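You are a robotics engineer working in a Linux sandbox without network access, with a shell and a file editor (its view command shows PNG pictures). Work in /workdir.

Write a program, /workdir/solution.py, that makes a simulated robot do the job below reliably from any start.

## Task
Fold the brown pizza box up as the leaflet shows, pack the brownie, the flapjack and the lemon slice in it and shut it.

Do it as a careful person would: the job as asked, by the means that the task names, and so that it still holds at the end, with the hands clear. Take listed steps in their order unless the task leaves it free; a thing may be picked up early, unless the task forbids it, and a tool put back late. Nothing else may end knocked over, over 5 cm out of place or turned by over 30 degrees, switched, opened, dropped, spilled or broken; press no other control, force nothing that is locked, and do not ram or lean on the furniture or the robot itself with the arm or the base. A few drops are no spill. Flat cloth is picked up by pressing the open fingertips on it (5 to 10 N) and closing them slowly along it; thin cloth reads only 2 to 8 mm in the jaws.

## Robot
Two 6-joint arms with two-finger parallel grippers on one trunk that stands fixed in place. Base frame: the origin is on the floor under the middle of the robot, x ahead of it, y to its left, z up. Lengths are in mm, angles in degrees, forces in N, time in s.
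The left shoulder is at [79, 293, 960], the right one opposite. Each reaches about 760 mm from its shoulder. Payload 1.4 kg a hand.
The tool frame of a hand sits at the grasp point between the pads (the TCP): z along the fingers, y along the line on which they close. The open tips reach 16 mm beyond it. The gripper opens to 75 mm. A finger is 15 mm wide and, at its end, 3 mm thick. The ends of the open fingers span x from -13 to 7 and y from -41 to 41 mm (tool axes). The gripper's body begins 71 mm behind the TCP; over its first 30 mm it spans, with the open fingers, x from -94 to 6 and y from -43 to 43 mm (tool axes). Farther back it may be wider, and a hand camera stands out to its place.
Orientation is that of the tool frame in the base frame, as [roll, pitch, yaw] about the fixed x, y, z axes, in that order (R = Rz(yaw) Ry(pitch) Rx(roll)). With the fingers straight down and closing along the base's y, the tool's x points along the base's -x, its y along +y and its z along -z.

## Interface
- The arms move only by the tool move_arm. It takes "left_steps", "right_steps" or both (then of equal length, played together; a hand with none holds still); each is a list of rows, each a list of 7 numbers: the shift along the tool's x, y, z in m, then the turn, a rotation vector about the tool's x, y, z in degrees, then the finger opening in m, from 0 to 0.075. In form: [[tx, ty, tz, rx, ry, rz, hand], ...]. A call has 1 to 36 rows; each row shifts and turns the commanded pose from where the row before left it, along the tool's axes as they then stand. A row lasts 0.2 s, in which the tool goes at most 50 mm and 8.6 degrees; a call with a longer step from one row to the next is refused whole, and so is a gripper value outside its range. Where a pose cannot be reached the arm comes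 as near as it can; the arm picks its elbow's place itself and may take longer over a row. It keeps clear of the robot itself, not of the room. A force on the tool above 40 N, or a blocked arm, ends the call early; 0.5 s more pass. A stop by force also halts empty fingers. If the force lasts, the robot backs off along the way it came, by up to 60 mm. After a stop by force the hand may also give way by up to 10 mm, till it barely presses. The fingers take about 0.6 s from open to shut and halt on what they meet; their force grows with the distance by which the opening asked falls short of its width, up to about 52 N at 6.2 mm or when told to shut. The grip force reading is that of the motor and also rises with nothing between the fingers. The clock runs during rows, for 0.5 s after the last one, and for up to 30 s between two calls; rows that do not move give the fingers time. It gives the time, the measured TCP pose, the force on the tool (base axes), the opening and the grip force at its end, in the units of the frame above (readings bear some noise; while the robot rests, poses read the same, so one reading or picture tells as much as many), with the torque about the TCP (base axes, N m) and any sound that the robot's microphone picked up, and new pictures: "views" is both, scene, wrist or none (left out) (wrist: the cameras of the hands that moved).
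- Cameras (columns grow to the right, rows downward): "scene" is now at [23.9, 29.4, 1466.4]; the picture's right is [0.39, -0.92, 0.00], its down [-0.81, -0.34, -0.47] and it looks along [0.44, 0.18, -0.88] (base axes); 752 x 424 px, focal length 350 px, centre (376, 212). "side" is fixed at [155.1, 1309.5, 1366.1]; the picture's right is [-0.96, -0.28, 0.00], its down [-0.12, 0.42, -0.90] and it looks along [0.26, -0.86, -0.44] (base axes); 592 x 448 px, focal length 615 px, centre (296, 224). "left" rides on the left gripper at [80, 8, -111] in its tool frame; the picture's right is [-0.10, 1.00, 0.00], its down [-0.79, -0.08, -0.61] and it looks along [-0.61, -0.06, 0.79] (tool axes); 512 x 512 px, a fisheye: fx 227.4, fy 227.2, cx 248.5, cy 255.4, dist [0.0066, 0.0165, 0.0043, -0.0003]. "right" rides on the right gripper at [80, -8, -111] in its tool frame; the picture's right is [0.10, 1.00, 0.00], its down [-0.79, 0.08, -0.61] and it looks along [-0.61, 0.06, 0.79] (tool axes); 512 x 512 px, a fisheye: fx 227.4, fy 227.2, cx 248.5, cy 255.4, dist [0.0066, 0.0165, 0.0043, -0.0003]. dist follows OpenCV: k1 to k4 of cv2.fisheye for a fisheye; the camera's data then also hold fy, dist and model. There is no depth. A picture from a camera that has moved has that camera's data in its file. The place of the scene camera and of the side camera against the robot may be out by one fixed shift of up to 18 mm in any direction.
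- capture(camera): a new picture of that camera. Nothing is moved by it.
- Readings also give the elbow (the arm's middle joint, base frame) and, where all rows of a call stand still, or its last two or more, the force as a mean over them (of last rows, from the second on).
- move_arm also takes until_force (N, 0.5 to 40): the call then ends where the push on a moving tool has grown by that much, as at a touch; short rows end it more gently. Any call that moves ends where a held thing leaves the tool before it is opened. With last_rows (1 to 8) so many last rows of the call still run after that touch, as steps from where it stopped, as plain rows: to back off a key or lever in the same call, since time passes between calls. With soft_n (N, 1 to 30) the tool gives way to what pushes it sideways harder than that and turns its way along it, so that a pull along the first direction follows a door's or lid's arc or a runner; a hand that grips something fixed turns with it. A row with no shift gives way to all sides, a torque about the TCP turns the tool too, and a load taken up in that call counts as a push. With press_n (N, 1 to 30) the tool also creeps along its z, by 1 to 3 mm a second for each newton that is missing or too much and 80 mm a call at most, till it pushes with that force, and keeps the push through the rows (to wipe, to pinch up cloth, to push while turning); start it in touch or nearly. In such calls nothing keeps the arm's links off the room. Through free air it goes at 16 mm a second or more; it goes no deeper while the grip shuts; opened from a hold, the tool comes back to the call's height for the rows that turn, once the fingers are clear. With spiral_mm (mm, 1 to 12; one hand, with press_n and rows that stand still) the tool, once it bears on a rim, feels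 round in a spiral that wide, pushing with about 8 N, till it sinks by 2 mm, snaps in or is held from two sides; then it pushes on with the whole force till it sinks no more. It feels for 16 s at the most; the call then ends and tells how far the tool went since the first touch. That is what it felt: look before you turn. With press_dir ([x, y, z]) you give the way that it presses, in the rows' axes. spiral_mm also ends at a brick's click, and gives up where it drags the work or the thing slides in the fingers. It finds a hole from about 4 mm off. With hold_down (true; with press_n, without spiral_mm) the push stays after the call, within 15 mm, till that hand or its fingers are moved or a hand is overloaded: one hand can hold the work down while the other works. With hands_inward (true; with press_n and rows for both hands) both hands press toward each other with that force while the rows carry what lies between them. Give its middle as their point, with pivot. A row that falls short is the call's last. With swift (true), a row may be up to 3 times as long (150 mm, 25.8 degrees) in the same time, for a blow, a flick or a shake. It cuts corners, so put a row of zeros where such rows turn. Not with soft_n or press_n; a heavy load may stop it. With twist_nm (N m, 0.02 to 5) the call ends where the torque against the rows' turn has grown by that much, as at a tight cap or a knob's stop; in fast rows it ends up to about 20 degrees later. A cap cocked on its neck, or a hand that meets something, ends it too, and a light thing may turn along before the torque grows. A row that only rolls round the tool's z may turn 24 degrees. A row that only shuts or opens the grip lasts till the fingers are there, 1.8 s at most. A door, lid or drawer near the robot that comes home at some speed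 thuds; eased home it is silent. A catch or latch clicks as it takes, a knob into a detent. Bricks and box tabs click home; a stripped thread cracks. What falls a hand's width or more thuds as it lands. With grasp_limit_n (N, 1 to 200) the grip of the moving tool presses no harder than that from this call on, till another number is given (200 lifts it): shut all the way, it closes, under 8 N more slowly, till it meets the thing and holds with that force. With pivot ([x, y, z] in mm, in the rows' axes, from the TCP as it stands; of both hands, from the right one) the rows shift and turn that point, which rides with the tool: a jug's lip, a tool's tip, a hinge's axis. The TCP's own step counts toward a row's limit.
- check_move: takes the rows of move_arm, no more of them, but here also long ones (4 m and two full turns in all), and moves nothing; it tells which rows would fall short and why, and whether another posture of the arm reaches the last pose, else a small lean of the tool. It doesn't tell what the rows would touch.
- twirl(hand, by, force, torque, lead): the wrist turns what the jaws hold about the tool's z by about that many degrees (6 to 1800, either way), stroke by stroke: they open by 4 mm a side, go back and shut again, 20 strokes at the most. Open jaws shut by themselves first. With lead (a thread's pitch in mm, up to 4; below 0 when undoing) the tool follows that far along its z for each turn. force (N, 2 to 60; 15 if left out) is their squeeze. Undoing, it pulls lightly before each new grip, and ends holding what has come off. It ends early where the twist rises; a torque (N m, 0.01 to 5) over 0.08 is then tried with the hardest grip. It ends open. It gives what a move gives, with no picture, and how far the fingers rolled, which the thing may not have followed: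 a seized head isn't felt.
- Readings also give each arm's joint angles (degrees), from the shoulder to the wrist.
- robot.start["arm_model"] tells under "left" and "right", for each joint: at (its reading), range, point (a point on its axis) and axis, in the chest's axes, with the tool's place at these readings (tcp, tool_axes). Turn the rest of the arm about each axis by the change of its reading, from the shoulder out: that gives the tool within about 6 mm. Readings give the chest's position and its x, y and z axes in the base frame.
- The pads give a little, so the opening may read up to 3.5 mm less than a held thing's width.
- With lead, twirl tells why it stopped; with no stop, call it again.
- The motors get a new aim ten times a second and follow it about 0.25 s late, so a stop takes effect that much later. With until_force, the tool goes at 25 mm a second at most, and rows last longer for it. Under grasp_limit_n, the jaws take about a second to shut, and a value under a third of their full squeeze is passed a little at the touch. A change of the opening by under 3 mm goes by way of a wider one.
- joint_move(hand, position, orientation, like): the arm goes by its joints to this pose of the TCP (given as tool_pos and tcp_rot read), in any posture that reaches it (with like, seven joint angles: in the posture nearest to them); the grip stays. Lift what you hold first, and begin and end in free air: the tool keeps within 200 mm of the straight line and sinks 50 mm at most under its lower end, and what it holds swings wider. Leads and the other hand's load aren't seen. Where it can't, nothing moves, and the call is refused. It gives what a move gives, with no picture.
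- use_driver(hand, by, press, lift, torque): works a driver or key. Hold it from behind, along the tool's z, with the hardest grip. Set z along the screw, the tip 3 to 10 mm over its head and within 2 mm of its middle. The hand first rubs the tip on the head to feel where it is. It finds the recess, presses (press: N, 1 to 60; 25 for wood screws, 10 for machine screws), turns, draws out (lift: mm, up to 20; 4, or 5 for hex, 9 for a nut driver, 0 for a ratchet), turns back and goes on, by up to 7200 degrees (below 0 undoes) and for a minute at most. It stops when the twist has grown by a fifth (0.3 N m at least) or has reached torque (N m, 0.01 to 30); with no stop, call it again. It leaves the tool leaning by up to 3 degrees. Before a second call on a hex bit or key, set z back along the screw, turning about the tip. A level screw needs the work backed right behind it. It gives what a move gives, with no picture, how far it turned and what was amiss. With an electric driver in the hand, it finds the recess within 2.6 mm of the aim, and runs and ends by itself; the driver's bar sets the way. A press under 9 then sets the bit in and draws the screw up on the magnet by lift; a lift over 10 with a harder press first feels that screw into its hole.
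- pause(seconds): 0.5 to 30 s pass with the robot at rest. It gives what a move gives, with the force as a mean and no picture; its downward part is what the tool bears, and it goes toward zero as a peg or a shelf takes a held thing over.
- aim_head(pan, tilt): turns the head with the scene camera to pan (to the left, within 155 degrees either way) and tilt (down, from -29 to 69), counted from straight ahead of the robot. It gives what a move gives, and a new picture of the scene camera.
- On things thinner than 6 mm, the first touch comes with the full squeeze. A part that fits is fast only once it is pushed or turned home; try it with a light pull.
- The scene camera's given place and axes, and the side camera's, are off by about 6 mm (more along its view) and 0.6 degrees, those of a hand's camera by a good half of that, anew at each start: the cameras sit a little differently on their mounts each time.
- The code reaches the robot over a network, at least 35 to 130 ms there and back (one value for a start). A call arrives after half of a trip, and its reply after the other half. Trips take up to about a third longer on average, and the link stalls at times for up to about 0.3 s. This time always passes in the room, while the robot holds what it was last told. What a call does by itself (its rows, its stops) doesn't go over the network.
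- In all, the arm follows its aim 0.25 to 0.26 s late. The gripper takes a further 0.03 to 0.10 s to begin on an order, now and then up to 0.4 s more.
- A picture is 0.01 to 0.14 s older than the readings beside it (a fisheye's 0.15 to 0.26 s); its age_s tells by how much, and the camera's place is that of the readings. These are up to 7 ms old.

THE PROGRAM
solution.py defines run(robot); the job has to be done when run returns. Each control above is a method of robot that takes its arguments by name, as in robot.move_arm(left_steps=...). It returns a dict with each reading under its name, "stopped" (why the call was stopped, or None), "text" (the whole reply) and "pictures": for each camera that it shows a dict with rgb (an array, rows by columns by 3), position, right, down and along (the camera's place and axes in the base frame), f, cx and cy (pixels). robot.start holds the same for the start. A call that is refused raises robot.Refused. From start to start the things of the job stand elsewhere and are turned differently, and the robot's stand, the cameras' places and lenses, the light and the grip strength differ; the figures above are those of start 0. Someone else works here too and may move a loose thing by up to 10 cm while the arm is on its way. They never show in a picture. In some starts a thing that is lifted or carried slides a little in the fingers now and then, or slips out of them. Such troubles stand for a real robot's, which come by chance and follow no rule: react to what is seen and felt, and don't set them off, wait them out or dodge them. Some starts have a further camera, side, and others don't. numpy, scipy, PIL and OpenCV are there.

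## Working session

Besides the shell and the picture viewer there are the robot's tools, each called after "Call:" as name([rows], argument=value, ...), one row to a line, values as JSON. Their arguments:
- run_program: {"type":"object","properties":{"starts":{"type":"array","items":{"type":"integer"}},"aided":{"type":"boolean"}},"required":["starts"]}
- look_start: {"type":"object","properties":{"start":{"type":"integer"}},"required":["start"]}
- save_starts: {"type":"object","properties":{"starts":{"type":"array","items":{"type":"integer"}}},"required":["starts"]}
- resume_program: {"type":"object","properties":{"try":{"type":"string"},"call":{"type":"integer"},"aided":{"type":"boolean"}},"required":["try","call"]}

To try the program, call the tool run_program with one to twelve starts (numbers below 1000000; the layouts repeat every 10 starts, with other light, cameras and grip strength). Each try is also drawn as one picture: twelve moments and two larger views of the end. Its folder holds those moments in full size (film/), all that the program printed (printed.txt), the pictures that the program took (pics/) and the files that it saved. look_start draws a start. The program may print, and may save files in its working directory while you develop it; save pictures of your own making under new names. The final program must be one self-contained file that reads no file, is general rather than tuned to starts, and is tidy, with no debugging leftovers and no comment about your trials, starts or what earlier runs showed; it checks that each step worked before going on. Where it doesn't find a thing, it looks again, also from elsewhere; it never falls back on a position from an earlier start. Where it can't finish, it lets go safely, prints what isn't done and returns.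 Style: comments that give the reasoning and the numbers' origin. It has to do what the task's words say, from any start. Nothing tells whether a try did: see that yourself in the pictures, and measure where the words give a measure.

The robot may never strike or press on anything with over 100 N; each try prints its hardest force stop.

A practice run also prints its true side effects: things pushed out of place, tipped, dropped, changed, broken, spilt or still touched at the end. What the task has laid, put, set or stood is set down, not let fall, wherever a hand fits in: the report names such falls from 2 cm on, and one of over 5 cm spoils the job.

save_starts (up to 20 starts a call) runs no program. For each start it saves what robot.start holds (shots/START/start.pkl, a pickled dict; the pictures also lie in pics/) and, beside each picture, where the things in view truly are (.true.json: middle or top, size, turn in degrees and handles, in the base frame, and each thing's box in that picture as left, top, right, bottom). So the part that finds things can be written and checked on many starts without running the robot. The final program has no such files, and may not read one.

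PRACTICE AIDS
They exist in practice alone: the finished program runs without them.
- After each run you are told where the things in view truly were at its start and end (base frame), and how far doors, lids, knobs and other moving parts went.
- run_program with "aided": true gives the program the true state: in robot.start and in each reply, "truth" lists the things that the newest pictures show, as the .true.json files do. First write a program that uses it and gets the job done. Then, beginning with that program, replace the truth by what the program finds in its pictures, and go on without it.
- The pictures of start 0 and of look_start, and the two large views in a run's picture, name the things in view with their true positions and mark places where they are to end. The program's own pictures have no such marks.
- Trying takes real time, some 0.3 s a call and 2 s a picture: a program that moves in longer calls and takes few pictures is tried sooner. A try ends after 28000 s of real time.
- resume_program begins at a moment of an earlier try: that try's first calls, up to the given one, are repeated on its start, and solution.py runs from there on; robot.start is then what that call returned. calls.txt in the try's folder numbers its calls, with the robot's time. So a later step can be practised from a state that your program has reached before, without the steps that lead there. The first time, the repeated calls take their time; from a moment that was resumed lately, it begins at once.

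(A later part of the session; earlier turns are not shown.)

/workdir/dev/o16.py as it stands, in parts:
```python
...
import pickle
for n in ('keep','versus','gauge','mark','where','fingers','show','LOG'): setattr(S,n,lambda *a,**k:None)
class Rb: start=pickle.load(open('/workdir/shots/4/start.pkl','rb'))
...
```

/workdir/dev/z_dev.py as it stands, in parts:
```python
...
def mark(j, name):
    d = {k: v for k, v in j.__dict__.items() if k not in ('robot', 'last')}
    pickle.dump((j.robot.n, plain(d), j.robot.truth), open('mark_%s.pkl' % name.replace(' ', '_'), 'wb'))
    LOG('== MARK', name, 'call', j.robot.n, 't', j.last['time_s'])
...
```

Call:
run_program(starts=[86895,42451,300,302,303,304,306,307,308,309], aided=true)

```text
start 86895: the program ran to its end; ended at 35 s after 19 calls; force stops 0; side effects: none; picture: runs/086_start86895/film.png
truly, at the start (base frame, mm): brown pizza box middle [479.0, 292.0, 741.0], turned 21.0 degrees; brownie middle [408.0, -150.0, 750.0], turned -4.0 degrees; brown pizza box inside top [479.0, 294.0, 743.0], turned 21.0 degrees; flapjack middle [396.0, -24.0, 750.0], turned -55.0 degrees; lemon slice middle [528.0, -44.0, 750.0], turned 160.0 degrees; brown pizza box left side middle [369.0, 250.0, 741.0], turned to 0.0 degrees (shut 90.0, open 0.0); brown pizza box left back ear middle [325.0, 365.0, 741.0], turned to 0.0 degrees (shut 90.0, open 0.0); brown pizza box left front ear middle [413.0, 136.0, 741.0], turned to -0.0 degrees (shut 90.0, open 0.0); brown pizza box back wall middle [435.0, 407.0, 741.0], turned to -0.0 degrees (shut 90.0, open 0.0); brown pizza box front wall middle [523.0, 177.0, 741.0], turned to -0.0 degrees (shut 90.0, open 0.0); brown pizza box wall top middle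 [534.0, 149.0, 741.0], turned to -0.0 degrees (shut 90.0, open 0.0); brown pizza box left lid wing middle [291.0, 482.0, 741.0], turned to 0.0 degrees (shut 90.0, open 0.0); brown pizza box inner wall middle [544.0, 122.0, 741.0], turned to -0.0 degrees (shut 90.0, open 0.0); brown pizza box right side middle [590.0, 334.0, 741.0], turned to 0.0 degrees (shut 90.0, open 0.0); brown pizza box lid middle [393.0, 518.0, 741.0], turned to 0.0 degrees (shut 90.0, open 0.0); brown pizza box right back ear middle [546.0, 449.0, 741.0], turned to 0.0 degrees (shut 90.0, open 0.0)
truly, at the end (base frame, mm): brown pizza box middle [479.0, 292.0, 741.0], turned 21.0 degrees; brownie middle [408.0, -150.0, 750.0], turned -4.0 degrees; brown pizza box inside top [479.0, 294.0, 743.0], turned 21.0 degrees; flapjack middle [396.0, -24.0, 750.0], turned -55.0 degrees; lemon slice middle [528.0, -44.0, 750.0], turned 160.0 degrees; brown pizza box left lid wing middle [291.0, 482.0, 741.0], turned to 0.0 degrees (shut 90.0, open 0.0); brown pizza box left back ear middle [325.0, 365.0, 741.0], turned to 0.0 degrees (shut 90.0, open 0.0); brown pizza box lid middle [393.0, 518.0, 741.0], turned to 0.0 degrees (shut 90.0, open 0.0); brown pizza box back wall middle [435.0, 407.0, 741.0], turned to -0.0 degrees (shut 90.0, open 0.0); brown pizza box left side middle [369.0, 250.0, 741.0], turned to 0.0 degrees (shut 90.0, open 0.0); brown pizza box lid flap middle [353.0, 624.0, 741.0], turned to 0.0 degrees (shut 90.0, open 0.0); brown pizza box right lid wing middle [493.0, 559.0, 741.0], turned to 0.0 degrees (shut 90.0, open 0.0); brown pizza box right back ear middle [546.0, 449.0, 741.0], turned to 0.0 degrees (shut 90.0, open 0.0); brown pizza box left front ear middle [413.0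, 136.0, 741.0], turned to -0.0 degrees (shut 90.0, open 0.0); brown pizza box right side middle [590.0, 334.0, 741.0], turned to 0.0 degrees (shut 90.0, open 0.0); brown pizza box front wall middle [523.0, 177.0, 741.0], turned to -0.0 degrees (shut 90.0, open 0.0)
truly, parts that move: brown pizza box left side turns from 90 (shut) to 0 (open) degrees: 0 at the start, 0 to 0 on the way, 0 at the end; brown pizza box left back ear turns from 90 (shut) to 0 (open) degrees: 0 at the start, 0 to 0 on the way, 0 at the end; brown pizza box left front ear turns from 90 (shut) to 0 (open) degrees: -0 at the start, -0 to -0 on the way, -0 at the end; brown pizza box back wall turns from 90 (shut) to 0 (open) degrees: -0 at the start, -0 to -0 on the way, -0 at the end; brown pizza box front wall turns from 90 (shut) to 0 (open) degrees: -0 at the start, -0 to -0 on the way, -0 at the end; brown pizza box wall top turns from 90 (shut) to 0 (open) degrees: -0 at the start, -0 to -0 on the way, -0 at the end; brown pizza box left lid wing turns from 90 (shut) to 0 (open) degrees: 0 at the start, 0 to 0 on the way, 0 at the end; brown pizza box inner wall turns from 90 (shut) to 0 (open) degrees: -0 at the start, -0 to -0 on the way, -0 at the end

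start 42451: the program ran to its end; ended at 36 s after 19 calls; force stops 0; side effects: none; picture: runs/086_start42451/film.png
truly, at the start (base frame, mm): brown pizza box middle [496.0, 136.0, 741.0], turned 2.0 degrees; brownie middle [418.0, -224.0, 750.0], turned 92.0 degrees; brown pizza box inside top [496.0, 137.0, 743.0], turned 2.0 degrees; flapjack middle [545.0, -190.0, 750.0], turned 36.0 degrees; lemon slice middle [711.0, -198.0, 750.0], turned 18.0 degrees; brown pizza box left front ear middle [381.0, 10.0, 741.0], turned to -0.0 degrees (shut 90.0, open 0.0); brown pizza box left side middle [378.0, 132.0, 741.0], turned to 0.0 degrees (shut 90.0, open 0.0); brown pizza box inner wall middle [501.0, -47.0, 741.0], turned to -0.0 degrees (shut 90.0, open 0.0); brown pizza box wall top middle [500.0, -17.0, 741.0], turned to -0.0 degrees (shut 90.0, open 0.0); brown pizza box left back ear middle [374.0, 255.0, 741.0], turned to 0.0 degrees (shut 90.0, open 0.0); brown pizza box front wall middle [499.0, 13.0, 741.0], turned to -0.0 degrees (shut 90.0, open 0.0); brown pizza box back wall middle [492.0, 259.0, 741.0], turned to -0.0 degrees (shut 90.0, open 0.0); brown pizza box right front ear middle [617.0, 17.0, 741.0], turned to -0.0 degrees (shut 90.0, open 0.0); brown pizza box left lid wing middle [381.0, 377.0, 741.0], turned to 0.0 degrees (shut 90.0, open 0.0); brown pizza box right side middle [614.0, 139.0, 741.0], turned to 0.0 degrees (shut 90.0, open 0.0); brown pizza box lid middle [489.0, 377.0, 741.0], turned to 0.0 degrees (shut 90.0, open 0.0)
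truly, at the end (base frame, mm): brown pizza box middle [496.0, 136.0, 741.0], turned 2.0 degrees; brownie middle [418.0, -224.0, 750.0], turned 92.0 degrees; brown pizza box inside top [496.0, 137.0, 743.0], turned 2.0 degrees; flapjack middle [545.0, -190.0, 750.0], turned 36.0 degrees; lemon slice middle [711.0, -198.0, 750.0], turned 18.0 degrees; brown pizza box left lid wing middle [381.0, 377.0, 741.0], turned to 0.0 degrees (shut 90.0, open 0.0); brown pizza box left back ear middle [374.0, 255.0, 741.0], turned to 0.0 degrees (shut 90.0, open 0.0); brown pizza box lid middle [489.0, 377.0, 741.0], turned to 0.0 degrees (shut 90.0, open 0.0); brown pizza box lid flap middle [486.0, 490.0, 741.0], turned to 0.0 degrees (shut 90.0, open 0.0); brown pizza box back wall middle [492.0, 259.0, 741.0], turned to -0.0 degrees (shut 90.0, open 0.0); brown pizza box left side middle [378.0, 132.0, 741.0], turned to 0.0 degrees (shut 90.0, open 0.0); brown pizza box right lid wing middle [597.0, 384.0, 741.0], turned to 0.0 degrees (shut 90.0, open 0.0); brown pizza box right back ear middle [610.0, 262.0, 741.0], turned to 0.0 degrees (shut 90.0, open 0.0)
truly, parts that move: brown pizza box left front ear turns from 90 (shut) to 0 (open) degrees: -0 at the start, -0 to -0 on the way, -0 at the end; brown pizza box left side turns from 90 (shut) to 0 (open) degrees: 0 at the start, 0 to 0 on the way, 0 at the end; brown pizza box inner wall turns from 90 (shut) to 0 (open) degrees: -0 at the start, -0 to -0 on the way, -0 at the end; brown pizza box wall top turns from 90 (shut) to 0 (open) degrees: -0 at the start, -0 to -0 on the way, -0 at the end; brown pizza box left back ear turns from 90 (shut) to 0 (open) degrees: 0 at the start, 0 to 0 on the way, 0 at the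 end; brown pizza box front wall turns from 90 (shut) to 0 (open) degrees: -0 at the start, -0 to -0 on the way, -0 at the end; brown pizza box back wall turns from 90 (shut) to 0 (open) degrees: -0 at the start, -0 to -0 on the way, -0 at the end; brown pizza box right front ear turns from 90 (shut) to 0 (open) degrees: -0 at the start, -0 to -0 on the way, -0 at the end

start 300: the program ran to its end; ended at 35 s after 19 calls; force stops 0; side effects: none; picture: runs/086_start300/film.png
truly, at the start (base frame, mm): brown pizza box middle [458.0, 228.0, 741.0], turned -4.0 degrees; brownie middle [405.0, -169.0, 750.0], turned -7.0 degrees; brown pizza box inside top [458.0, 230.0, 743.0], turned -4.0 degrees; flapjack middle [408.0, -67.0, 750.0], turned -80.0 degrees; lemon slice middle [685.0, -143.0, 750.0], turned 64.0 degrees; brown pizza box left front ear middle [332.0, 114.0, 741.0], turned to -0.0 degrees (shut 90.0, open 0.0); brown pizza box left side middle [340.0, 236.0, 741.0], turned to 0.0 degrees (shut 90.0, open 0.0); brown pizza box inner wall middle [446.0, 46.0, 741.0], turned to -0.0 degrees (shut 90.0, open 0.0); brown pizza box front wall middle [450.0, 105.0, 741.0], turned to -0.0 degrees (shut 90.0, open 0.0); brown pizza box wall top middle [448.0, 75.0, 741.0], turned to -0.0 degrees (shut 90.0, open 0.0); brown pizza box left back ear middle [349.0, 358.0, 741.0], turned to 0.0 degrees (shut 90.0, open 0.0); brown pizza box right front ear middle [567.0, 98.0, 741.0], turned to -0.0 degrees (shut 90.0, open 0.0); brown pizza box back wall middle [466.0, 351.0, 741.0], turned to -0.0 degrees (shut 90.0, open 0.0); brown pizza box right side middle [576.0, 220.0, 741.0], turned to 0.0 degrees (shut 90.0, open 0.0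); brown pizza box left lid wing middle [367.0, 480.0, 741.0], turned to 0.0 degrees (shut 90.0, open 0.0); brown pizza box right back ear middle [584.0, 342.0, 741.0], turned to 0.0 degrees (shut 90.0, open 0.0)
truly, at the end (base frame, mm): brown pizza box middle [458.0, 228.0, 741.0], turned -4.0 degrees; brownie middle [405.0, -169.0, 750.0], turned -7.0 degrees; brown pizza box inside top [458.0, 230.0, 743.0], turned -4.0 degrees; flapjack middle [408.0, -67.0, 750.0], turned -80.0 degrees; lemon slice middle [685.0, -143.0, 750.0], turned 64.0 degrees; brown pizza box left back ear middle [349.0, 358.0, 741.0], turned to 0.0 degrees (shut 90.0, open 0.0); brown pizza box left lid wing middle [367.0, 480.0, 741.0], turned to 0.0 degrees (shut 90.0, open 0.0); brown pizza box left side middle [340.0, 236.0, 741.0], turned to 0.0 degrees (shut 90.0, open 0.0); brown pizza box lid middle [474.0, 469.0, 741.0], turned to 0.0 degrees (shut 90.0, open 0.0); brown pizza box back wall middle [466.0, 351.0, 741.0], turned to -0.0 degrees (shut 90.0, open 0.0); brown pizza box lid flap middle [482.0, 582.0, 741.0], turned to 0.0 degrees (shut 90.0, open 0.0); brown pizza box right lid wing middle [582.0, 465.0, 741.0], turned to 0.0 degrees (shut 90.0, open 0.0); brown pizza box left front ear middle [332.0, 114.0, 741.0], turned to -0.0 degrees (shut 90.0, open 0.0); brown pizza box right back ear middle [584.0, 342.0, 741.0], turned to 0.0 degrees (shut 90.0, open 0.0); brown pizza box front wall middle [450.0, 105.0, 741.0], turned to -0.0 degrees (shut 90.0, open 0.0); brown pizza box right side middle [576.0, 220.0, 741.0], turned to 0.0 degrees (shut 90.0, open 0.0)
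truly, parts that move: brown pizza box left front ear turns from 90 (shut) to 0 (open) degrees: -0 at the start, -0 to -0 on the way, -0 at the end; brown pizza box left side turns from 90 (shut) to 0 (open) degrees: 0 at the start, 0 to 0 on the way, 0 at the end; brown pizza box inner wall turns from 90 (shut) to 0 (open) degrees: -0 at the start, -0 to -0 on the way, -0 at the end; brown pizza box front wall turns from 90 (shut) to 0 (open) degrees: -0 at the start, -0 to -0 on the way, -0 at the end; brown pizza box wall top turns from 90 (shut) to 0 (open) degrees: -0 at the start, -0 to -0 on the way, -0 at the end; brown pizza box left back ear turns from 90 (shut) to 0 (open) degrees: 0 at the start, 0 to 0 on the way, 0 at the end; brown pizza box right front ear turns from 90 (shut) to 0 (open) degrees: -0 at the start, -0 to -0 on the way, -0 at the end; brown pizza box back wall turns from 90 (shut) to 0 (open) degrees: -0 at the start, -0 to -0 on the way, -0 at the end

start 302: the program ran to its end; ended at 36 s after 19 calls; force stops 0; side effects: none; picture: runs/086_start302/film.png
truly, at the start (base frame, mm): brown pizza box middle [497.0, 46.0, 741.0], turned 17.0 degrees; brownie middle [374.0, -317.0, 750.0], turned 42.0 degrees; brown pizza box inside top [497.0, 48.0, 743.0], turned 17.0 degrees; flapjack middle [518.0, -269.0, 750.0], turned 28.0 degrees; lemon slice middle [666.0, -298.0, 750.0], turned 90.0 degrees; brown pizza box left front ear middle [420.0, -105.0, 741.0], turned to -0.0 degrees (shut 90.0, open 0.0); brown pizza box left back ear middle [349.0, 129.0, 741.0], turned to 0.0 degrees (shut 90.0, open 0.0); brown pizza box left side middle [384.0, 12.0, 741.0], turned to 0.0 degrees (shut 90.0,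 open 0.0); brown pizza box left lid wing middle [324.0, 249.0, 741.0], turned to 0.0 degrees (shut 90.0, open 0.0); brown pizza box inner wall middle [550.0, -129.0, 741.0], turned to -0.0 degrees (shut 90.0, open 0.0); brown pizza box wall top middle [541.0, -101.0, 741.0], turned to -0.0 degrees (shut 90.0, open 0.0); brown pizza box front wall middle [533.0, -72.0, 741.0], turned to -0.0 degrees (shut 90.0, open 0.0); brown pizza box back wall middle [462.0, 164.0, 741.0], turned to -0.0 degrees (shut 90.0, open 0.0); brown pizza box lid middle [428.0, 277.0, 741.0], turned to 0.0 degrees (shut 90.0, open 0.0); brown pizza box right back ear middle [575.0, 197.0, 741.0], turned to 0.0 degrees (shut 90.0, open 0.0); brown pizza box right front ear middle [646.0, -37.0, 741.0], turned to -0.0 degrees (shut 90.0, open 0.0)
truly, at the end (base frame, mm): brown pizza box middle [497.0, 46.0, 741.0], turned 17.0 degrees; brownie middle [374.0, -317.0, 750.0], turned 42.0 degrees; brown pizza box inside top [497.0, 48.0, 743.0], turned 17.0 degrees; flapjack middle [518.0, -269.0, 750.0], turned 28.0 degrees; lemon slice middle [666.0, -298.0, 750.0], turned 90.0 degrees; brown pizza box lid flap middle [395.0, 386.0, 741.0], turned to 0.0 degrees (shut 90.0, open 0.0); brown pizza box left lid wing middle [324.0, 249.0, 741.0], turned to 0.0 degrees (shut 90.0, open 0.0); brown pizza box lid middle [428.0, 277.0, 741.0], turned to 0.0 degrees (shut 90.0, open 0.0); brown pizza box right lid wing middle [530.0, 311.0, 741.0], turned to 0.0 degrees (shut 90.0, open 0.0); brown pizza box left back ear middle [349.0, 129.0, 741.0], turned to 0.0 degrees (shut 90.0, open 0.0); brown pizza box back wall middle [462.0, 164.0, 741.0], turned to -0.0 degrees (shut 90.0, open 0.0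); brown pizza box left front ear middle [420.0, -105.0, 741.0], turned to -0.0 degrees (shut 90.0, open 0.0)
truly, parts that move: brown pizza box left front ear turns from 90 (shut) to 0 (open) degrees: -0 at the start, -0 to -0 on the way, -0 at the end; brown pizza box left back ear turns from 90 (shut) to 0 (open) degrees: 0 at the start, 0 to 0 on the way, 0 at the end; brown pizza box left side turns from 90 (shut) to 0 (open) degrees: 0 at the start, 0 to 0 on the way, 0 at the end; brown pizza box left lid wing turns from 90 (shut) to 0 (open) degrees: 0 at the start, 0 to 0 on the way, 0 at the end; brown pizza box inner wall turns from 90 (shut) to 0 (open) degrees: -0 at the start, -0 to -0 on the way, -0 at the end; brown pizza box wall top turns from 90 (shut) to 0 (open) degrees: -0 at the start, -0 to -0 on the way, -0 at the end; brown pizza box front wall turns from 90 (shut) to 0 (open) degrees: -0 at the start, -0 to -0 on the way, -0 at the end; brown pizza box back wall turns from 90 (shut) to 0 (open) degrees: -0 at the start, -0 to -0 on the way, -0 at the end

start 303: the program ran to its end; ended at 35 s after 19 calls; force stops 0; side effects: none; picture: runs/086_start303/film.png
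truly, at the start (base frame, mm): brown pizza box middle [457.0, 71.0, 741.0], turned 22.0 degrees; brownie middle [300.0, -272.0, 750.0], turned 165.0 degrees; brown pizza box inside top [456.0, 73.0, 743.0], turned 22.0 degrees; flapjack middle [467.0, -188.0, 750.0], turned -166.0 degrees; lemon slice middle [460.0, -303.0, 750.0], turned -168.0 degrees; brown pizza box left back ear middle [301.0, 140.0, 741.0], turned to 0.0 degrees (shut 90.0, open 0.0); brown pizza box left side middle [348.0, 26.0, 741.0], turned to 0.0 degrees (shut 90.0, open 0.0); brown pizza box left front ear middle [394.0, -87.0, 741.0], turned to -0.0 degrees (shut 90.0, open 0.0); brown pizza box back wall middle [410.0, 185.0, 741.0], turned to -0.0 degrees (shut 90.0, open 0.0); brown pizza box left lid wing middle [264.0, 257.0, 741.0], turned to 0.0 degrees (shut 90.0, open 0.0); brown pizza box inner wall middle [526.0, -98.0, 741.0], turned to -0.0 degrees (shut 90.0, open 0.0); brown pizza box wall top middle [515.0, -70.0, 741.0], turned to -0.0 degrees (shut 90.0, open 0.0); brown pizza box lid middle [365.0, 294.0, 741.0], turned to 0.0 degrees (shut 90.0, open 0.0); brown pizza box front wall middle [504.0, -43.0, 741.0], turned to -0.0 degrees (shut 90.0, open 0.0); brown pizza box right back ear middle [520.0, 230.0, 741.0], turned to 0.0 degrees (shut 90.0, open 0.0); brown pizza box right side middle [566.0, 116.0, 741.0], turned to 0.0 degrees (shut 90.0, open 0.0)
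truly, at the end (base frame, mm): brown pizza box middle [457.0, 71.0, 741.0], turned 22.0 degrees; brownie middle [300.0, -272.0, 750.0], turned 165.0 degrees; brown pizza box inside top [456.0, 73.0, 743.0], turned 22.0 degrees; flapjack middle [467.0, -188.0, 750.0], turned -166.0 degrees; lemon slice middle [460.0, -303.0, 750.0], turned -168.0 degrees; brown pizza box lid flap middle [322.0, 399.0, 741.0], turned to 0.0 degrees (shut 90.0, open 0.0); brown pizza box lid middle [365.0, 294.0, 741.0], turned to 0.0 degrees (shut 90.0, open 0.0); brown pizza box left lid wing middle [264.0, 257.0, 741.0], turned to 0.0 degrees (shut 90.0, open 0.0); brown pizza box right lid wing middle [464.0, 339.0, 741.0], turned to 0.0 degrees (shut 90.0, open 0.0); brown pizza box back wall middle [410.0, 185.0, 741.0], turned to -0.0 degrees (shut 90.0, open 0.0); brown pizza box left back ear middle [301.0, 140.0, 741.0], turned to 0.0 degrees (shut 90.0, open 0.0); brown pizza box right back ear middle [520.0, 230.0, 741.0], turned to 0.0 degrees (shut 90.0, open 0.0); brown pizza box left front ear middle [394.0, -87.0, 741.0], turned to -0.0 degrees (shut 90.0, open 0.0)
truly, parts that move: brown pizza box left back ear turns from 90 (shut) to 0 (open) degrees: 0 at the start, 0 to 0 on the way, 0 at the end; brown pizza box left side turns from 90 (shut) to 0 (open) degrees: 0 at the start, 0 to 0 on the way, 0 at the end; brown pizza box left front ear turns from 90 (shut) to 0 (open) degrees: -0 at the start, -0 to -0 on the way, -0 at the end; brown pizza box back wall turns from 90 (shut) to 0 (open) degrees: -0 at the start, -0 to -0 on the way, -0 at the end; brown pizza box left lid wing turns from 90 (shut) to 0 (open) degrees: 0 at the start, 0 to 0 on the way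, 0 at the end; brown pizza box inner wall turns from 90 (shut) to 0 (open) degrees: -0 at the start, -0 to -0 on the way, -0 at the end; brown pizza box wall top turns from 90 (shut) to 0 (open) degrees: -0 at the start, -0 to -0 on the way, -0 at the end; brown pizza box lid turns from 90 (shut) to 0 (open) degrees: 0 at the start, 0 to 0 on the way, 0 at the end

start 304: the program ran to its end; ended at 35 s after 19 calls; force stops 0; side effects: none; picture: runs/086_start304/film.png
truly, at the start (base frame, mm): brown pizza box middle [389.0, 133.0, 741.0], turned -11.0 degrees; brownie middle [327.0, -165.0, 750.0], turned 137.0 degrees; brown pizza box inside top [389.0, 135.0, 743.0], turned -11.0 degrees; flapjack middle [475.0, -177.0, 750.0], turned 128.0 degrees; lemon slice middle [594.0, -144.0, 750.0], turned 126.0 degrees; brown pizza box left side middle [273.0, 156.0, 741.0], turned to 0.0 degrees (shut 90.0, open 0.0); brown pizza box back wall middle [412.0, 254.0, 741.0], turned to -0.0 degrees (shut 90.0, open 0.0); brown pizza box inner wall middle [353.0, -46.0, 741.0], turned to -0.0 degrees (shut 90.0, open 0.0); brown pizza box left back ear middle [296.0, 276.0, 741.0], turned to 0.0 degrees (shut 90.0, open 0.0); brown pizza box front wall middle [365.0, 12.0, 741.0], turned to -0.0 degrees (shut 90.0, open 0.0); brown pizza box right side middle [505.0, 110.0, 741.0], turned to 0.0 degrees (shut 90.0, open 0.0); brown pizza box wall top middle [359.0, -17.0, 741.0], turned to -0.0 degrees (shut 90.0, open 0.0); brown pizza box left front ear middle [249.0, 35.0, 741.0], turned to -0.0 degrees (shut 90.0, open 0.0); brown pizza box right back ear middle [528.0, 230.0, 741.0], turned to 0.0 degrees (shut 90.0, open 0.0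); brown pizza box right front ear middle [481.0, -10.0, 741.0], turned to -0.0 degrees (shut 90.0, open 0.0); brown pizza box lid middle [435.0, 370.0, 741.0], turned to 0.0 degrees (shut 90.0, open 0.0)
truly, at the end (base frame, mm): brown pizza box middle [389.0, 133.0, 741.0], turned -11.0 degrees; brownie middle [327.0, -165.0, 750.0], turned 137.0 degrees; brown pizza box inside top [389.0, 135.0, 743.0], turned -11.0 degrees; flapjack middle [475.0, -177.0, 750.0], turned 128.0 degrees; lemon slice middle [594.0, -144.0, 750.0], turned 126.0 degrees; brown pizza box left lid wing middle [330.0, 394.0, 741.0], turned to 0.0 degrees (shut 90.0, open 0.0); brown pizza box left back ear middle [296.0, 276.0, 741.0], turned to 0.0 degrees (shut 90.0, open 0.0); brown pizza box lid middle [435.0, 370.0, 741.0], turned to 0.0 degrees (shut 90.0, open 0.0); brown pizza box lid flap middle [457.0, 481.0, 741.0], turned to 0.0 degrees (shut 90.0, open 0.0); brown pizza box back wall middle [412.0, 254.0, 741.0], turned to -0.0 degrees (shut 90.0, open 0.0); brown pizza box left side middle [273.0, 156.0, 741.0], turned to 0.0 degrees (shut 90.0, open 0.0); brown pizza box right lid wing middle [542.0, 352.0, 741.0], turned to 0.0 degrees (shut 90.0, open 0.0); brown pizza box right back ear middle [528.0, 230.0, 741.0], turned to 0.0 degrees (shut 90.0, open 0.0)
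truly, parts that move: brown pizza box left side turns from 90 (shut) to 0 (open) degrees: 0 at the start, 0 to 0 on the way, 0 at the end; brown pizza box back wall turns from 90 (shut) to 0 (open) degrees: -0 at the start, -0 to -0 on the way, -0 at the end; brown pizza box inner wall turns from 90 (shut) to 0 (open) degrees: -0 at the start, -0 to -0 on the way, -0 at the end; brown pizza box left back ear turns from 90 (shut) to 0 (open) degrees: 0 at the start, 0 to 0 on the way, 0 at the end; brown pizza box front wall turns from 90 (shut) to 0 (open) degrees: -0 at the start, -0 to -0 on the way, -0 at the end; brown pizza box right side turns from 90 (shut) to 0 (open) degrees: 0 at the start, 0 to 0 on the way, 0 at the end; brown pizza box wall top turns from 90 (shut) to 0 (open) degrees: -0 at the start, -0 to -0 on the way, -0 at the end; brown pizza box left front ear turns from 90 (shut) to 0 (open) degrees: -0 at the start, -0 to -0 on the way, -0 at the end

start 306: the program ran to its end; ended at 35 s after 19 calls; force stops 0; side effects: none; picture: runs/086_start306/film.png
truly, at the start (base frame, mm): brown pizza box middle [492.0, 44.0, 741.0], turned 18.0 degrees; brownie middle [371.0, -211.0, 750.0], turned 83.0 degrees; brown pizza box inside top [492.0, 46.0, 743.0], turned 18.0 degrees; flapjack middle [484.0, -273.0, 750.0], turned -77.0 degrees; lemon slice middle [611.0, -240.0, 750.0], turned 16.0 degrees; brown pizza box left back ear middle [342.0, 124.0, 741.0], turned to 0.0 degrees (shut 90.0, open 0.0); brown pizza box left side middle [380.0, 7.0, 741.0], turned to 0.0 degrees (shut 90.0, open 0.0); brown pizza box left front ear middle [418.0, -109.0, 741.0], turned to -0.0 degrees (shut 90.0, open 0.0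); brown pizza box left lid wing middle [314.0, 243.0, 741.0], turned to 0.0 degrees (shut 90.0, open 0.0); brown pizza box back wall middle [454.0, 161.0, 741.0], turned to -0.0 degrees (shut 90.0, open 0.0); brown pizza box lid middle [417.0, 273.0, 741.0], turned to 0.0 degrees (shut 90.0, open 0.0); brown pizza box inner wall middle [549.0, -130.0, 741.0], turned to -0.0 degrees (shut 90.0, open 0.0); brown pizza box wall top middle [540.0, -102.0, 741.0], turned to -0.0 degrees (shut 90.0, open 0.0); brown pizza box front wall middle [531.0, -73.0, 741.0], turned to -0.0 degrees (shut 90.0, open 0.0); brown pizza box right back ear middle [567.0, 197.0, 741.0], turned to 0.0 degrees (shut 90.0, open 0.0); brown pizza box right side middle [605.0, 81.0, 741.0], turned to 0.0 degrees (shut 90.0, open 0.0)
truly, at the end (base frame, mm): brown pizza box middle [492.0, 44.0, 741.0], turned 18.0 degrees; brownie middle [371.0, -211.0, 750.0], turned 83.0 degrees; brown pizza box inside top [492.0, 46.0, 743.0], turned 18.0 degrees; flapjack middle [484.0, -273.0, 750.0], turned -77.0 degrees; lemon slice middle [611.0, -240.0, 750.0], turned 16.0 degrees; brown pizza box lid flap middle [382.0, 381.0, 741.0], turned to 0.0 degrees (shut 90.0, open 0.0); brown pizza box left lid wing middle [314.0, 243.0, 741.0], turned to 0.0 degrees (shut 90.0, open 0.0); brown pizza box lid middle [417.0, 273.0, 741.0], turned to 0.0 degrees (shut 90.0, open 0.0); brown pizza box right lid wing middle [519.0, 310.0, 741.0], turned to 0.0 degrees (shut 90.0, open 0.0); brown pizza box left back ear middle [342.0, 124.0, 741.0], turned to 0.0 degrees (shut 90.0, open 0.0); brown pizza box back wall middle [454.0, 161.0, 741.0], turned to -0.0 degrees (shut 90.0, open 0.0); brown pizza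 box left front ear middle [418.0, -109.0, 741.0], turned to -0.0 degrees (shut 90.0, open 0.0); brown pizza box right back ear middle [567.0, 197.0, 741.0], turned to 0.0 degrees (shut 90.0, open 0.0)
truly, parts that move: brown pizza box left back ear turns from 90 (shut) to 0 (open) degrees: 0 at the start, 0 to 0 on the way, 0 at the end; brown pizza box left side turns from 90 (shut) to 0 (open) degrees: 0 at the start, 0 to 0 on the way, 0 at the end; brown pizza box left front ear turns from 90 (shut) to 0 (open) degrees: -0 at the start, -0 to -0 on the way, -0 at the end; brown pizza box left lid wing turns from 90 (shut) to 0 (open) degrees: 0 at the start, 0 to 0 on the way, 0 at the end; brown pizza box back wall turns from 90 (shut) to 0 (open) degrees: -0 at the start, -0 to -0 on the way, -0 at the end; brown pizza box lid turns from 90 (shut) to 0 (open) degrees: 0 at the start, 0 to 0 on the way, 0 at the end; brown pizza box inner wall turns from 90 (shut) to 0 (open) degrees: -0 at the start, -0 to -0 on the way, -0 at the end; brown pizza box wall top turns from 90 (shut) to 0 (open) degrees: -0 at the start, -0 to -0 on the way, -0 at the end

start 307: the program ran to its end; ended at 34 s after 19 calls; force stops 0; side effects: none; picture: runs/086_start307/film.png
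truly, at the start (base frame, mm): brown pizza box middle [445.0, 280.0, 741.0], turned 12.0 degrees; brownie middle [331.0, -145.0, 750.0], turned -84.0 degrees; brown pizza box inside top [444.0, 282.0, 743.0], turned 12.0 degrees; flapjack middle [580.0, -146.0, 750.0], turned -82.0 degrees; lemon slice middle [432.0, -47.0, 750.0], turned 159.0 degrees; brown pizza box left side middle [329.0, 255.0, 741.0], turned to 0.0 degrees (shut 90.0, open 0.0); brown pizza box left front ear middle [355.0, 135.0, 741.0], turned to -0.0 degrees (shut 90.0, open 0.0); brown pizza box left back ear middle [304.0, 375.0, 741.0], turned to 0.0 degrees (shut 90.0, open 0.0); brown pizza box front wall middle [470.0, 159.0, 741.0], turned to -0.0 degrees (shut 90.0, open 0.0); brown pizza box back wall middle [419.0, 400.0, 741.0], turned to -0.0 degrees (shut 90.0, open 0.0); brown pizza box wall top middle [477.0, 130.0, 741.0], turned to -0.0 degrees (shut 90.0, open 0.0); brown pizza box inner wall middle [483.0, 101.0, 741.0], turned to -0.0 degrees (shut 90.0, open 0.0); brown pizza box right side middle [560.0, 305.0, 741.0], turned to 0.0 degrees (shut 90.0, open 0.0); brown pizza box left lid wing middle [288.0, 497.0, 741.0], turned to 0.0 degrees (shut 90.0, open 0.0); brown pizza box right front ear middle [586.0, 185.0, 741.0], turned to -0.0 degrees (shut 90.0, open 0.0); brown pizza box right back ear middle [534.0, 424.0, 741.0], turned to 0.0 degrees (shut 90.0, open 0.0)
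truly, at the end (base frame, mm): brown pizza box middle [445.0, 280.0, 741.0], turned 12.0 degrees; brownie middle [331.0, -145.0, 750.0], turned -84.0 degrees; brown pizza box inside top [444.0, 282.0, 743.0], turned 12.0 degrees; flapjack middle [580.0, -146.0, 750.0], turned -82.0 degrees; lemon slice middle [432.0, -47.0, 750.0], turned 159.0 degrees; brown pizza box left back ear middle [304.0, 375.0, 741.0], turned to 0.0 degrees (shut 90.0, open 0.0); brown pizza box left lid wing middle [288.0, 497.0, 741.0], turned to 0.0 degrees (shut 90.0, open 0.0); brown pizza box back wall middle [419.0, 400.0, 741.0], turned to -0.0 degrees (shut 90.0, open 0.0); brown pizza box lid middle [394.0, 516.0, 741.0], turned to 0.0 degrees (shut 90.0, open 0.0); brown pizza box left side middle [329.0, 255.0, 741.0], turned to 0.0 degrees (shut 90.0, open 0.0); brown pizza box lid flap middle [371.0, 627.0, 741.0], turned to 0.0 degrees (shut 90.0, open 0.0); brown pizza box right lid wing middle [499.0, 542.0, 741.0], turned to 0.0 degrees (shut 90.0, open 0.0); brown pizza box right back ear middle [534.0, 424.0, 741.0], turned to 0.0 degrees (shut 90.0, open 0.0); brown pizza box left front ear middle [355.0, 135.0, 741.0], turned to -0.0 degrees (shut 90.0, open 0.0); brown pizza box right side middle [560.0, 305.0, 741.0], turned to 0.0 degrees (shut 90.0, open 0.0); brown pizza box front wall middle [470.0, 159.0, 741.0], turned to -0.0 degrees (shut 90.0, open 0.0)
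truly, parts that move: brown pizza box left side turns from 90 (shut) to 0 (open) degrees: 0 at the start, 0 to 0 on the way, 0 at the end; brown pizza box left front ear turns from 90 (shut) to 0 (open) degrees: -0 at the start, -0 to -0 on the way, -0 at the end; brown pizza box left back ear turns from 90 (shut) to 0 (open) degrees: 0 at the start, 0 to 0 on the way, 0 at the end; brown pizza box front wall turns from 90 (shut) to 0 (open) degrees: -0 at the start, -0 to -0 on the way, -0 at the end; brown pizza box back wall turns from 90 (shut) to 0 (open) degrees: -0 at the start, -0 to -0 on the way, -0 at the end; brown pizza box wall top turns from 90 (shut) to 0 (open) degrees: -0 at the start, -0 to -0 on the way, -0 at the end; brown pizza box inner wall turns from 90 (shut) to 0 (open) degrees: -0 at the start, -0 to -0 on the way, -0 at the end; brown pizza box right side turns from 90 (shut) to 0 (open) degrees: 0 at the start, 0 to 0 on the way, 0 at the end

start 308: the program ran to its end; ended at 36 s after 19 calls; force stops 0; side effects: none; picture: runs/086_start308/film.png
truly, at the start (base frame, mm): brown pizza box middle [457.0, 251.0, 741.0], turned -16.0 degrees; brownie middle [398.0, -256.0, 750.0], turned -160.0 degrees; brown pizza box inside top [457.0, 253.0, 743.0], turned -16.0 degrees; flapjack middle [479.0, -40.0, 750.0], turned 124.0 degrees; lemon slice middle [634.0, -75.0, 750.0], turned -105.0 degrees; brown pizza box left front ear middle [309.0, 167.0, 741.0], turned to -0.0 degrees (shut 90.0, open 0.0); brown pizza box front wall middle [422.0, 133.0, 741.0], turned to -0.0 degrees (shut 90.0, open 0.0); brown pizza box wall top middle [414.0, 105.0, 741.0], turned to -0.0 degrees (shut 90.0, open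 0.0); brown pizza box inner wall middle [405.0, 76.0, 741.0], turned to -0.0 degrees (shut 90.0, open 0.0); brown pizza box left side middle [344.0, 285.0, 741.0], turned to 0.0 degrees (shut 90.0, open 0.0); brown pizza box right front ear middle [535.0, 100.0, 741.0], turned to -0.0 degrees (shut 90.0, open 0.0); brown pizza box right side middle [570.0, 218.0, 741.0], turned to 0.0 degrees (shut 90.0, open 0.0); brown pizza box left back ear middle [379.0, 402.0, 741.0], turned to 0.0 degrees (shut 90.0, open 0.0); brown pizza box back wall middle [492.0, 370.0, 741.0], turned to -0.0 degrees (shut 90.0, open 0.0); brown pizza box right back ear middle [605.0, 335.0, 741.0], turned to 0.0 degrees (shut 90.0, open 0.0); brown pizza box left lid wing middle [423.0, 517.0, 741.0], turned to 0.0 degrees (shut 90.0, open 0.0)
truly, at the end (base frame, mm): brown pizza box middle [457.0, 251.0, 741.0], turned -16.0 degrees; brownie middle [398.0, -256.0, 750.0], turned -160.0 degrees; brown pizza box inside top [457.0, 253.0, 743.0], turned -16.0 degrees; flapjack middle [479.0, -40.0, 750.0], turned 124.0 degrees; lemon slice middle [634.0, -75.0, 750.0], turned -105.0 degrees; brown pizza box left back ear middle [379.0, 402.0, 741.0], turned to 0.0 degrees (shut 90.0, open 0.0); brown pizza box left side middle [344.0, 285.0, 741.0], turned to 0.0 degrees (shut 90.0, open 0.0); brown pizza box left lid wing middle [423.0, 517.0, 741.0], turned to 0.0 degrees (shut 90.0, open 0.0); brown pizza box back wall middle [492.0, 370.0, 741.0], turned to -0.0 degrees (shut 90.0, open 0.0); brown pizza box lid middle [525.0, 483.0, 741.0], turned to 0.0 degrees (shut 90.0, open 0.0); brown pizza box left front ear middle [309.0, 167.0, 741.0], turned to -0.0 degrees (shut 90.0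, open 0.0); brown pizza box lid flap middle [557.0, 592.0, 741.0], turned to 0.0 degrees (shut 90.0, open 0.0); brown pizza box front wall middle [422.0, 133.0, 741.0], turned to -0.0 degrees (shut 90.0, open 0.0); brown pizza box right back ear middle [605.0, 335.0, 741.0], turned to 0.0 degrees (shut 90.0, open 0.0); brown pizza box wall top middle [414.0, 105.0, 741.0], turned to -0.0 degrees (shut 90.0, open 0.0); brown pizza box right lid wing middle [630.0, 456.0, 741.0], turned to 0.0 degrees (shut 90.0, open 0.0)
truly, parts that move: brown pizza box left front ear turns from 90 (shut) to 0 (open) degrees: -0 at the start, -0 to -0 on the way, -0 at the end; brown pizza box front wall turns from 90 (shut) to 0 (open) degrees: -0 at the start, -0 to -0 on the way, -0 at the end; brown pizza box wall top turns from 90 (shut) to 0 (open) degrees: -0 at the start, -0 to -0 on the way, -0 at the end; brown pizza box inner wall turns from 90 (shut) to 0 (open) degrees: -0 at the start, -0 to -0 on the way, -0 at the end; brown pizza box left side turns from 90 (shut) to 0 (open) degrees: 0 at the start, 0 to 0 on the way, 0 at the end; brown pizza box right front ear turns from 90 (shut) to 0 (open) degrees: -0 at the start, -0 to -0 on the way, -0 at the end; brown pizza box right side turns from 90 (shut) to 0 (open) degrees: 0 at the start, 0 to 0 on the way, 0 at the end; brown pizza box left back ear turns from 90 (shut) to 0 (open) degrees: 0 at the start, 0 to 0 on the way, 0 at the end

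start 309: the program ran to its end; ended at 35 s after 19 calls; force stops 0; side effects: none; picture: runs/086_start309/film.png
truly, at the start (base frame, mm): brown pizza box middle [522.0, 115.0, 741.0], turned 9.0 degrees; brownie middle [409.0, -139.0, 750.0], turned -82.0 degrees; brown pizza box inside top [521.0, 116.0, 743.0], turned 9.0 degrees; flapjack middle [564.0, -153.0, 750.0], turned -129.0 degrees; lemon slice middle [704.0, -135.0, 750.0], turned -87.0 degrees; brown pizza box left front ear middle [425.0, -25.0, 741.0], turned to -0.0 degrees (shut 90.0, open 0.0); brown pizza box left side middle [405.0, 96.0, 741.0], turned to 0.0 degrees (shut 90.0, open 0.0); brown pizza box inner wall middle [551.0, -65.0, 741.0], turned to -0.0 degrees (shut 90.0, open 0.0); brown pizza box wall top middle [546.0, -36.0, 741.0], turned to -0.0 degrees (shut 90.0, open 0.0); brown pizza box left back ear middle [386.0, 217.0, 741.0], turned to 0.0 degrees (shut 90.0, open 0.0); brown pizza box front wall middle [542.0, -7.0, 741.0], turned to -0.0 degrees (shut 90.0, open 0.0); brown pizza box left lid wing middle [376.0, 339.0, 741.0], turned to 0.0 degrees (shut 90.0, open 0.0); brown pizza box back wall middle [502.0, 236.0, 741.0], turned to -0.0 degrees (shut 90.0, open 0.0); brown pizza box right front ear middle [658.0, 13.0, 741.0], turned to -0.0 degrees (shut 90.0, open 0.0); brown pizza box lid middle [483.0, 353.0, 741.0], turned to 0.0 degrees (shut 90.0, open 0.0)
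truly, at the end (base frame, mm): brown pizza box middle [522.0, 115.0, 741.0], turned 9.0 degrees; brownie middle [409.0, -139.0, 750.0], turned -82.0 degrees; brown pizza box inside top [521.0, 116.0, 743.0], turned 9.0 degrees; flapjack middle [564.0, -153.0, 750.0], turned -129.0 degrees; lemon slice middle [704.0, -135.0, 750.0], turned -87.0 degrees; brown pizza box left lid wing middle [376.0, 339.0, 741.0], turned to 0.0 degrees (shut 90.0, open 0.0); brown pizza box lid flap middle [465.0, 465.0, 741.0], turned to 0.0 degrees (shut 90.0, open 0.0); brown pizza box lid middle [483.0, 353.0, 741.0], turned to 0.0 degrees (shut 90.0, open 0.0); brown pizza box left back ear middle [386.0, 217.0, 741.0], turned to 0.0 degrees (shut 90.0, open 0.0); brown pizza box back wall middle [502.0, 236.0, 741.0], turned to -0.0 degrees (shut 90.0, open 0.0); brown pizza box right lid wing middle [589.0, 374.0, 741.0], turned to 0.0 degrees (shut 90.0, open 0.0); brown pizza box left side middle [405.0, 96.0, 741.0], turned to 0.0 degrees (shut 90.0, open 0.0)
truly, parts that move: brown pizza box left front ear turns from 90 (shut) to 0 (open) degrees: -0 at the start, -0 to -0 on the way, -0 at the end; brown pizza box left side turns from 90 (shut) to 0 (open) degrees: 0 at the start, 0 to 0 on the way, 0 at the end; brown pizza box inner wall turns from 90 (shut) to 0 (open) degrees: -0 at the start, -0 to -0 on the way, -0 at the end; brown pizza box wall top turns from 90 (shut) to 0 (open) degrees: -0 at the start, -0 to -0 on the way, -0 at the end; brown pizza box left back ear turns from 90 (shut) to 0 (open) degrees: 0 at the start, 0 to 0 on the way, 0 at the end; brown pizza box front wall turns from 90 (shut) to 0 (open) degrees: -0 at the start, -0 to -0 on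 the way, -0 at the end; brown pizza box left lid wing turns from 90 (shut) to 0 (open) degrees: 0 at the start, 0 to 0 on the way, 0 at the end; brown pizza box back wall turns from 90 (shut) to 0 (open) degrees: -0 at the start, -0 to -0 on the way, -0 at the end
```

```bash
cd /workdir; tail -15 runs/086_start300/log.txt; cat runs/086_start300/printed.txt; grep -n "def keep\|def plain" -A4 dev/z_dev.py | cut -c1-200
```

```text
right tip [ 1.  -3.1  2.6] fit [0.94, 0.94]
resid [0.8 0.6 1.  0.2 1.1 2. ]
gauge [ 4.9  6.3 -0.3] edges 293.0 -356.0 scene True fingers [ 1.6 -1.4 -2.2] [ 0.6 -3.   4.6]
Traceback (most recent call last):
  File "solution.py", line 2541, in run
    _run(robot)
    ~~~~^^^^^^^
  File "solution.py", line 2369, in run
    job.stage = k + 1; mark(job, 'K%d' % (k + 1))   #D
                       ~~~~^^^^^^^^^^^^^^^^^^^^^^
  File "solution.py", line 2433, in mark
    pickle.dump((j.robot.n, plain(d), j.robot.truth), open('mark_%s.pkl' % name.replace(' ', '_'), 'wb'))
    ~~~~~~~~~~~^^^^^^^^^^^^^^^^^^^^^^^^^^^^^^^^^^^^^^^^^^^^^^^^^^^^^^^^^^^^^^^^^^^^^^^^^^^^^^^^^^^^^^^^^^
_pickle.PicklingError: Can't pickle <class '<run_path>.Failed'>: import of module '<run_path>' failed

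50:def plain(v):
51-    if isinstance(v, (Arm, Thing)): return ('OBJ', type(v).__name__, plain(v.__dict__))
52-    if isinstance(v, dict): return {k: plain(x) for k, x in v.items()}
53-    return v
54-def obj(v):
--
65:def keep(j, view, cam):
66-    r = j.robot
67-    pickle.dump((cam, view.p, view.R, {k: cv2.imencode('.png', np.ascontiguousarray(v))[1] if k == 'rgb' else v for k, v in r.pic[cam].items()}, plain(j.box), plain(j.cakes), {n: r.truth[n] for n i
68-def gauge(j):
69-    t = j.robot.truth.get('box')
```

```bash
cd /workdir/dev; sed -i "s/if k not in ('robot', 'last')}/if k not in ('robot', 'last', 'mishaps', 'lay')}/" z_dev.py; ../mkall; sed "s/'keep','versus','gauge','mark',/'keep','versus','gauge',/; s/^S.LOG=LOG/S.LOG=LOG; import types; _d=pickle.dump; S.pickle=types.SimpleNamespace(dump=lambda o,f:(b'solution' in pickle.dumps(o)) and print('PICKLE NEEDS MODULE'))/" dry2 > dry3; chmod +x dry3; ./dry3 2 2>&1 | head -8 | cut -c1-200; grep -n "#D" *.py | grep -v "^z_dev\|^e[0-9]*.py" | grep -v "LOG(\|where(self\|versus(self\|fingers(self\|mark(self" | cut -c1-170
```

```text
!! FLIPPED 0 True
packing the lemon slice: INDUCED drop (3, (-22, -42), 4)
!! packing the lemon slice INDUCED drop (3, (-22, -42), 4)
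The box is folded, packed and shut.
2  f>391,42 b>406,5 l~430,-200 l>374,-251 TURN l>415,-32 l>374,-252 TURN l>419,-26
apart attempt:1083 push_ear:1343 32 L2 row 20
apart attempt:1083 push_ear:1346 39 L2 row 0
left bend:1727 pinch:1398 7 L2 [477. 387. 997.] [-27.  37.  55.  81.  48. -27.]
d_job0.py:47:        keep(self, view, hand)   #D
d_job0.py:54:        keep(self, view, 'scene')   #D
d_job0.py:140:        gauge(self)   #D
f_fold.py:326:        show(self, 'let go', 'right', True)   #D
f_fold.py:416:        show(self, 'open', 'right', True)   #D
g_lid.py:175:            if not a and deep: a = (-15,)   #D
g_lid.py:177:        deep = induced(self, 'deep')   #D
g_lid.py:243:        self.hand_view('right')   #D
h_cake.py:196:        induce_drop(self, p, R)   #D
h_cake.py:361:            show(self, 'gripped', 'scene', True); show(self, 'gripped', 'right', True)   #D
h_cake.py:445:            induce_turn(self, name)   #D
i_run.py:21:    job = make(Packer, robot)   #D
i_run.py:23:        if k < getattr(job, 'stage', 0): continue   #D
i_run.py:24:        job.stage = k   #D
i_run.py:25:        if RESUME and k == 5 and job.curl() > 5: job.look_at_front()   #D
i_run.py:26:        if k == STOP: return   #D
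i_run.py:30:        job.stage = k + 1; mark(job, 'K%d' % (k + 1))   #D
```

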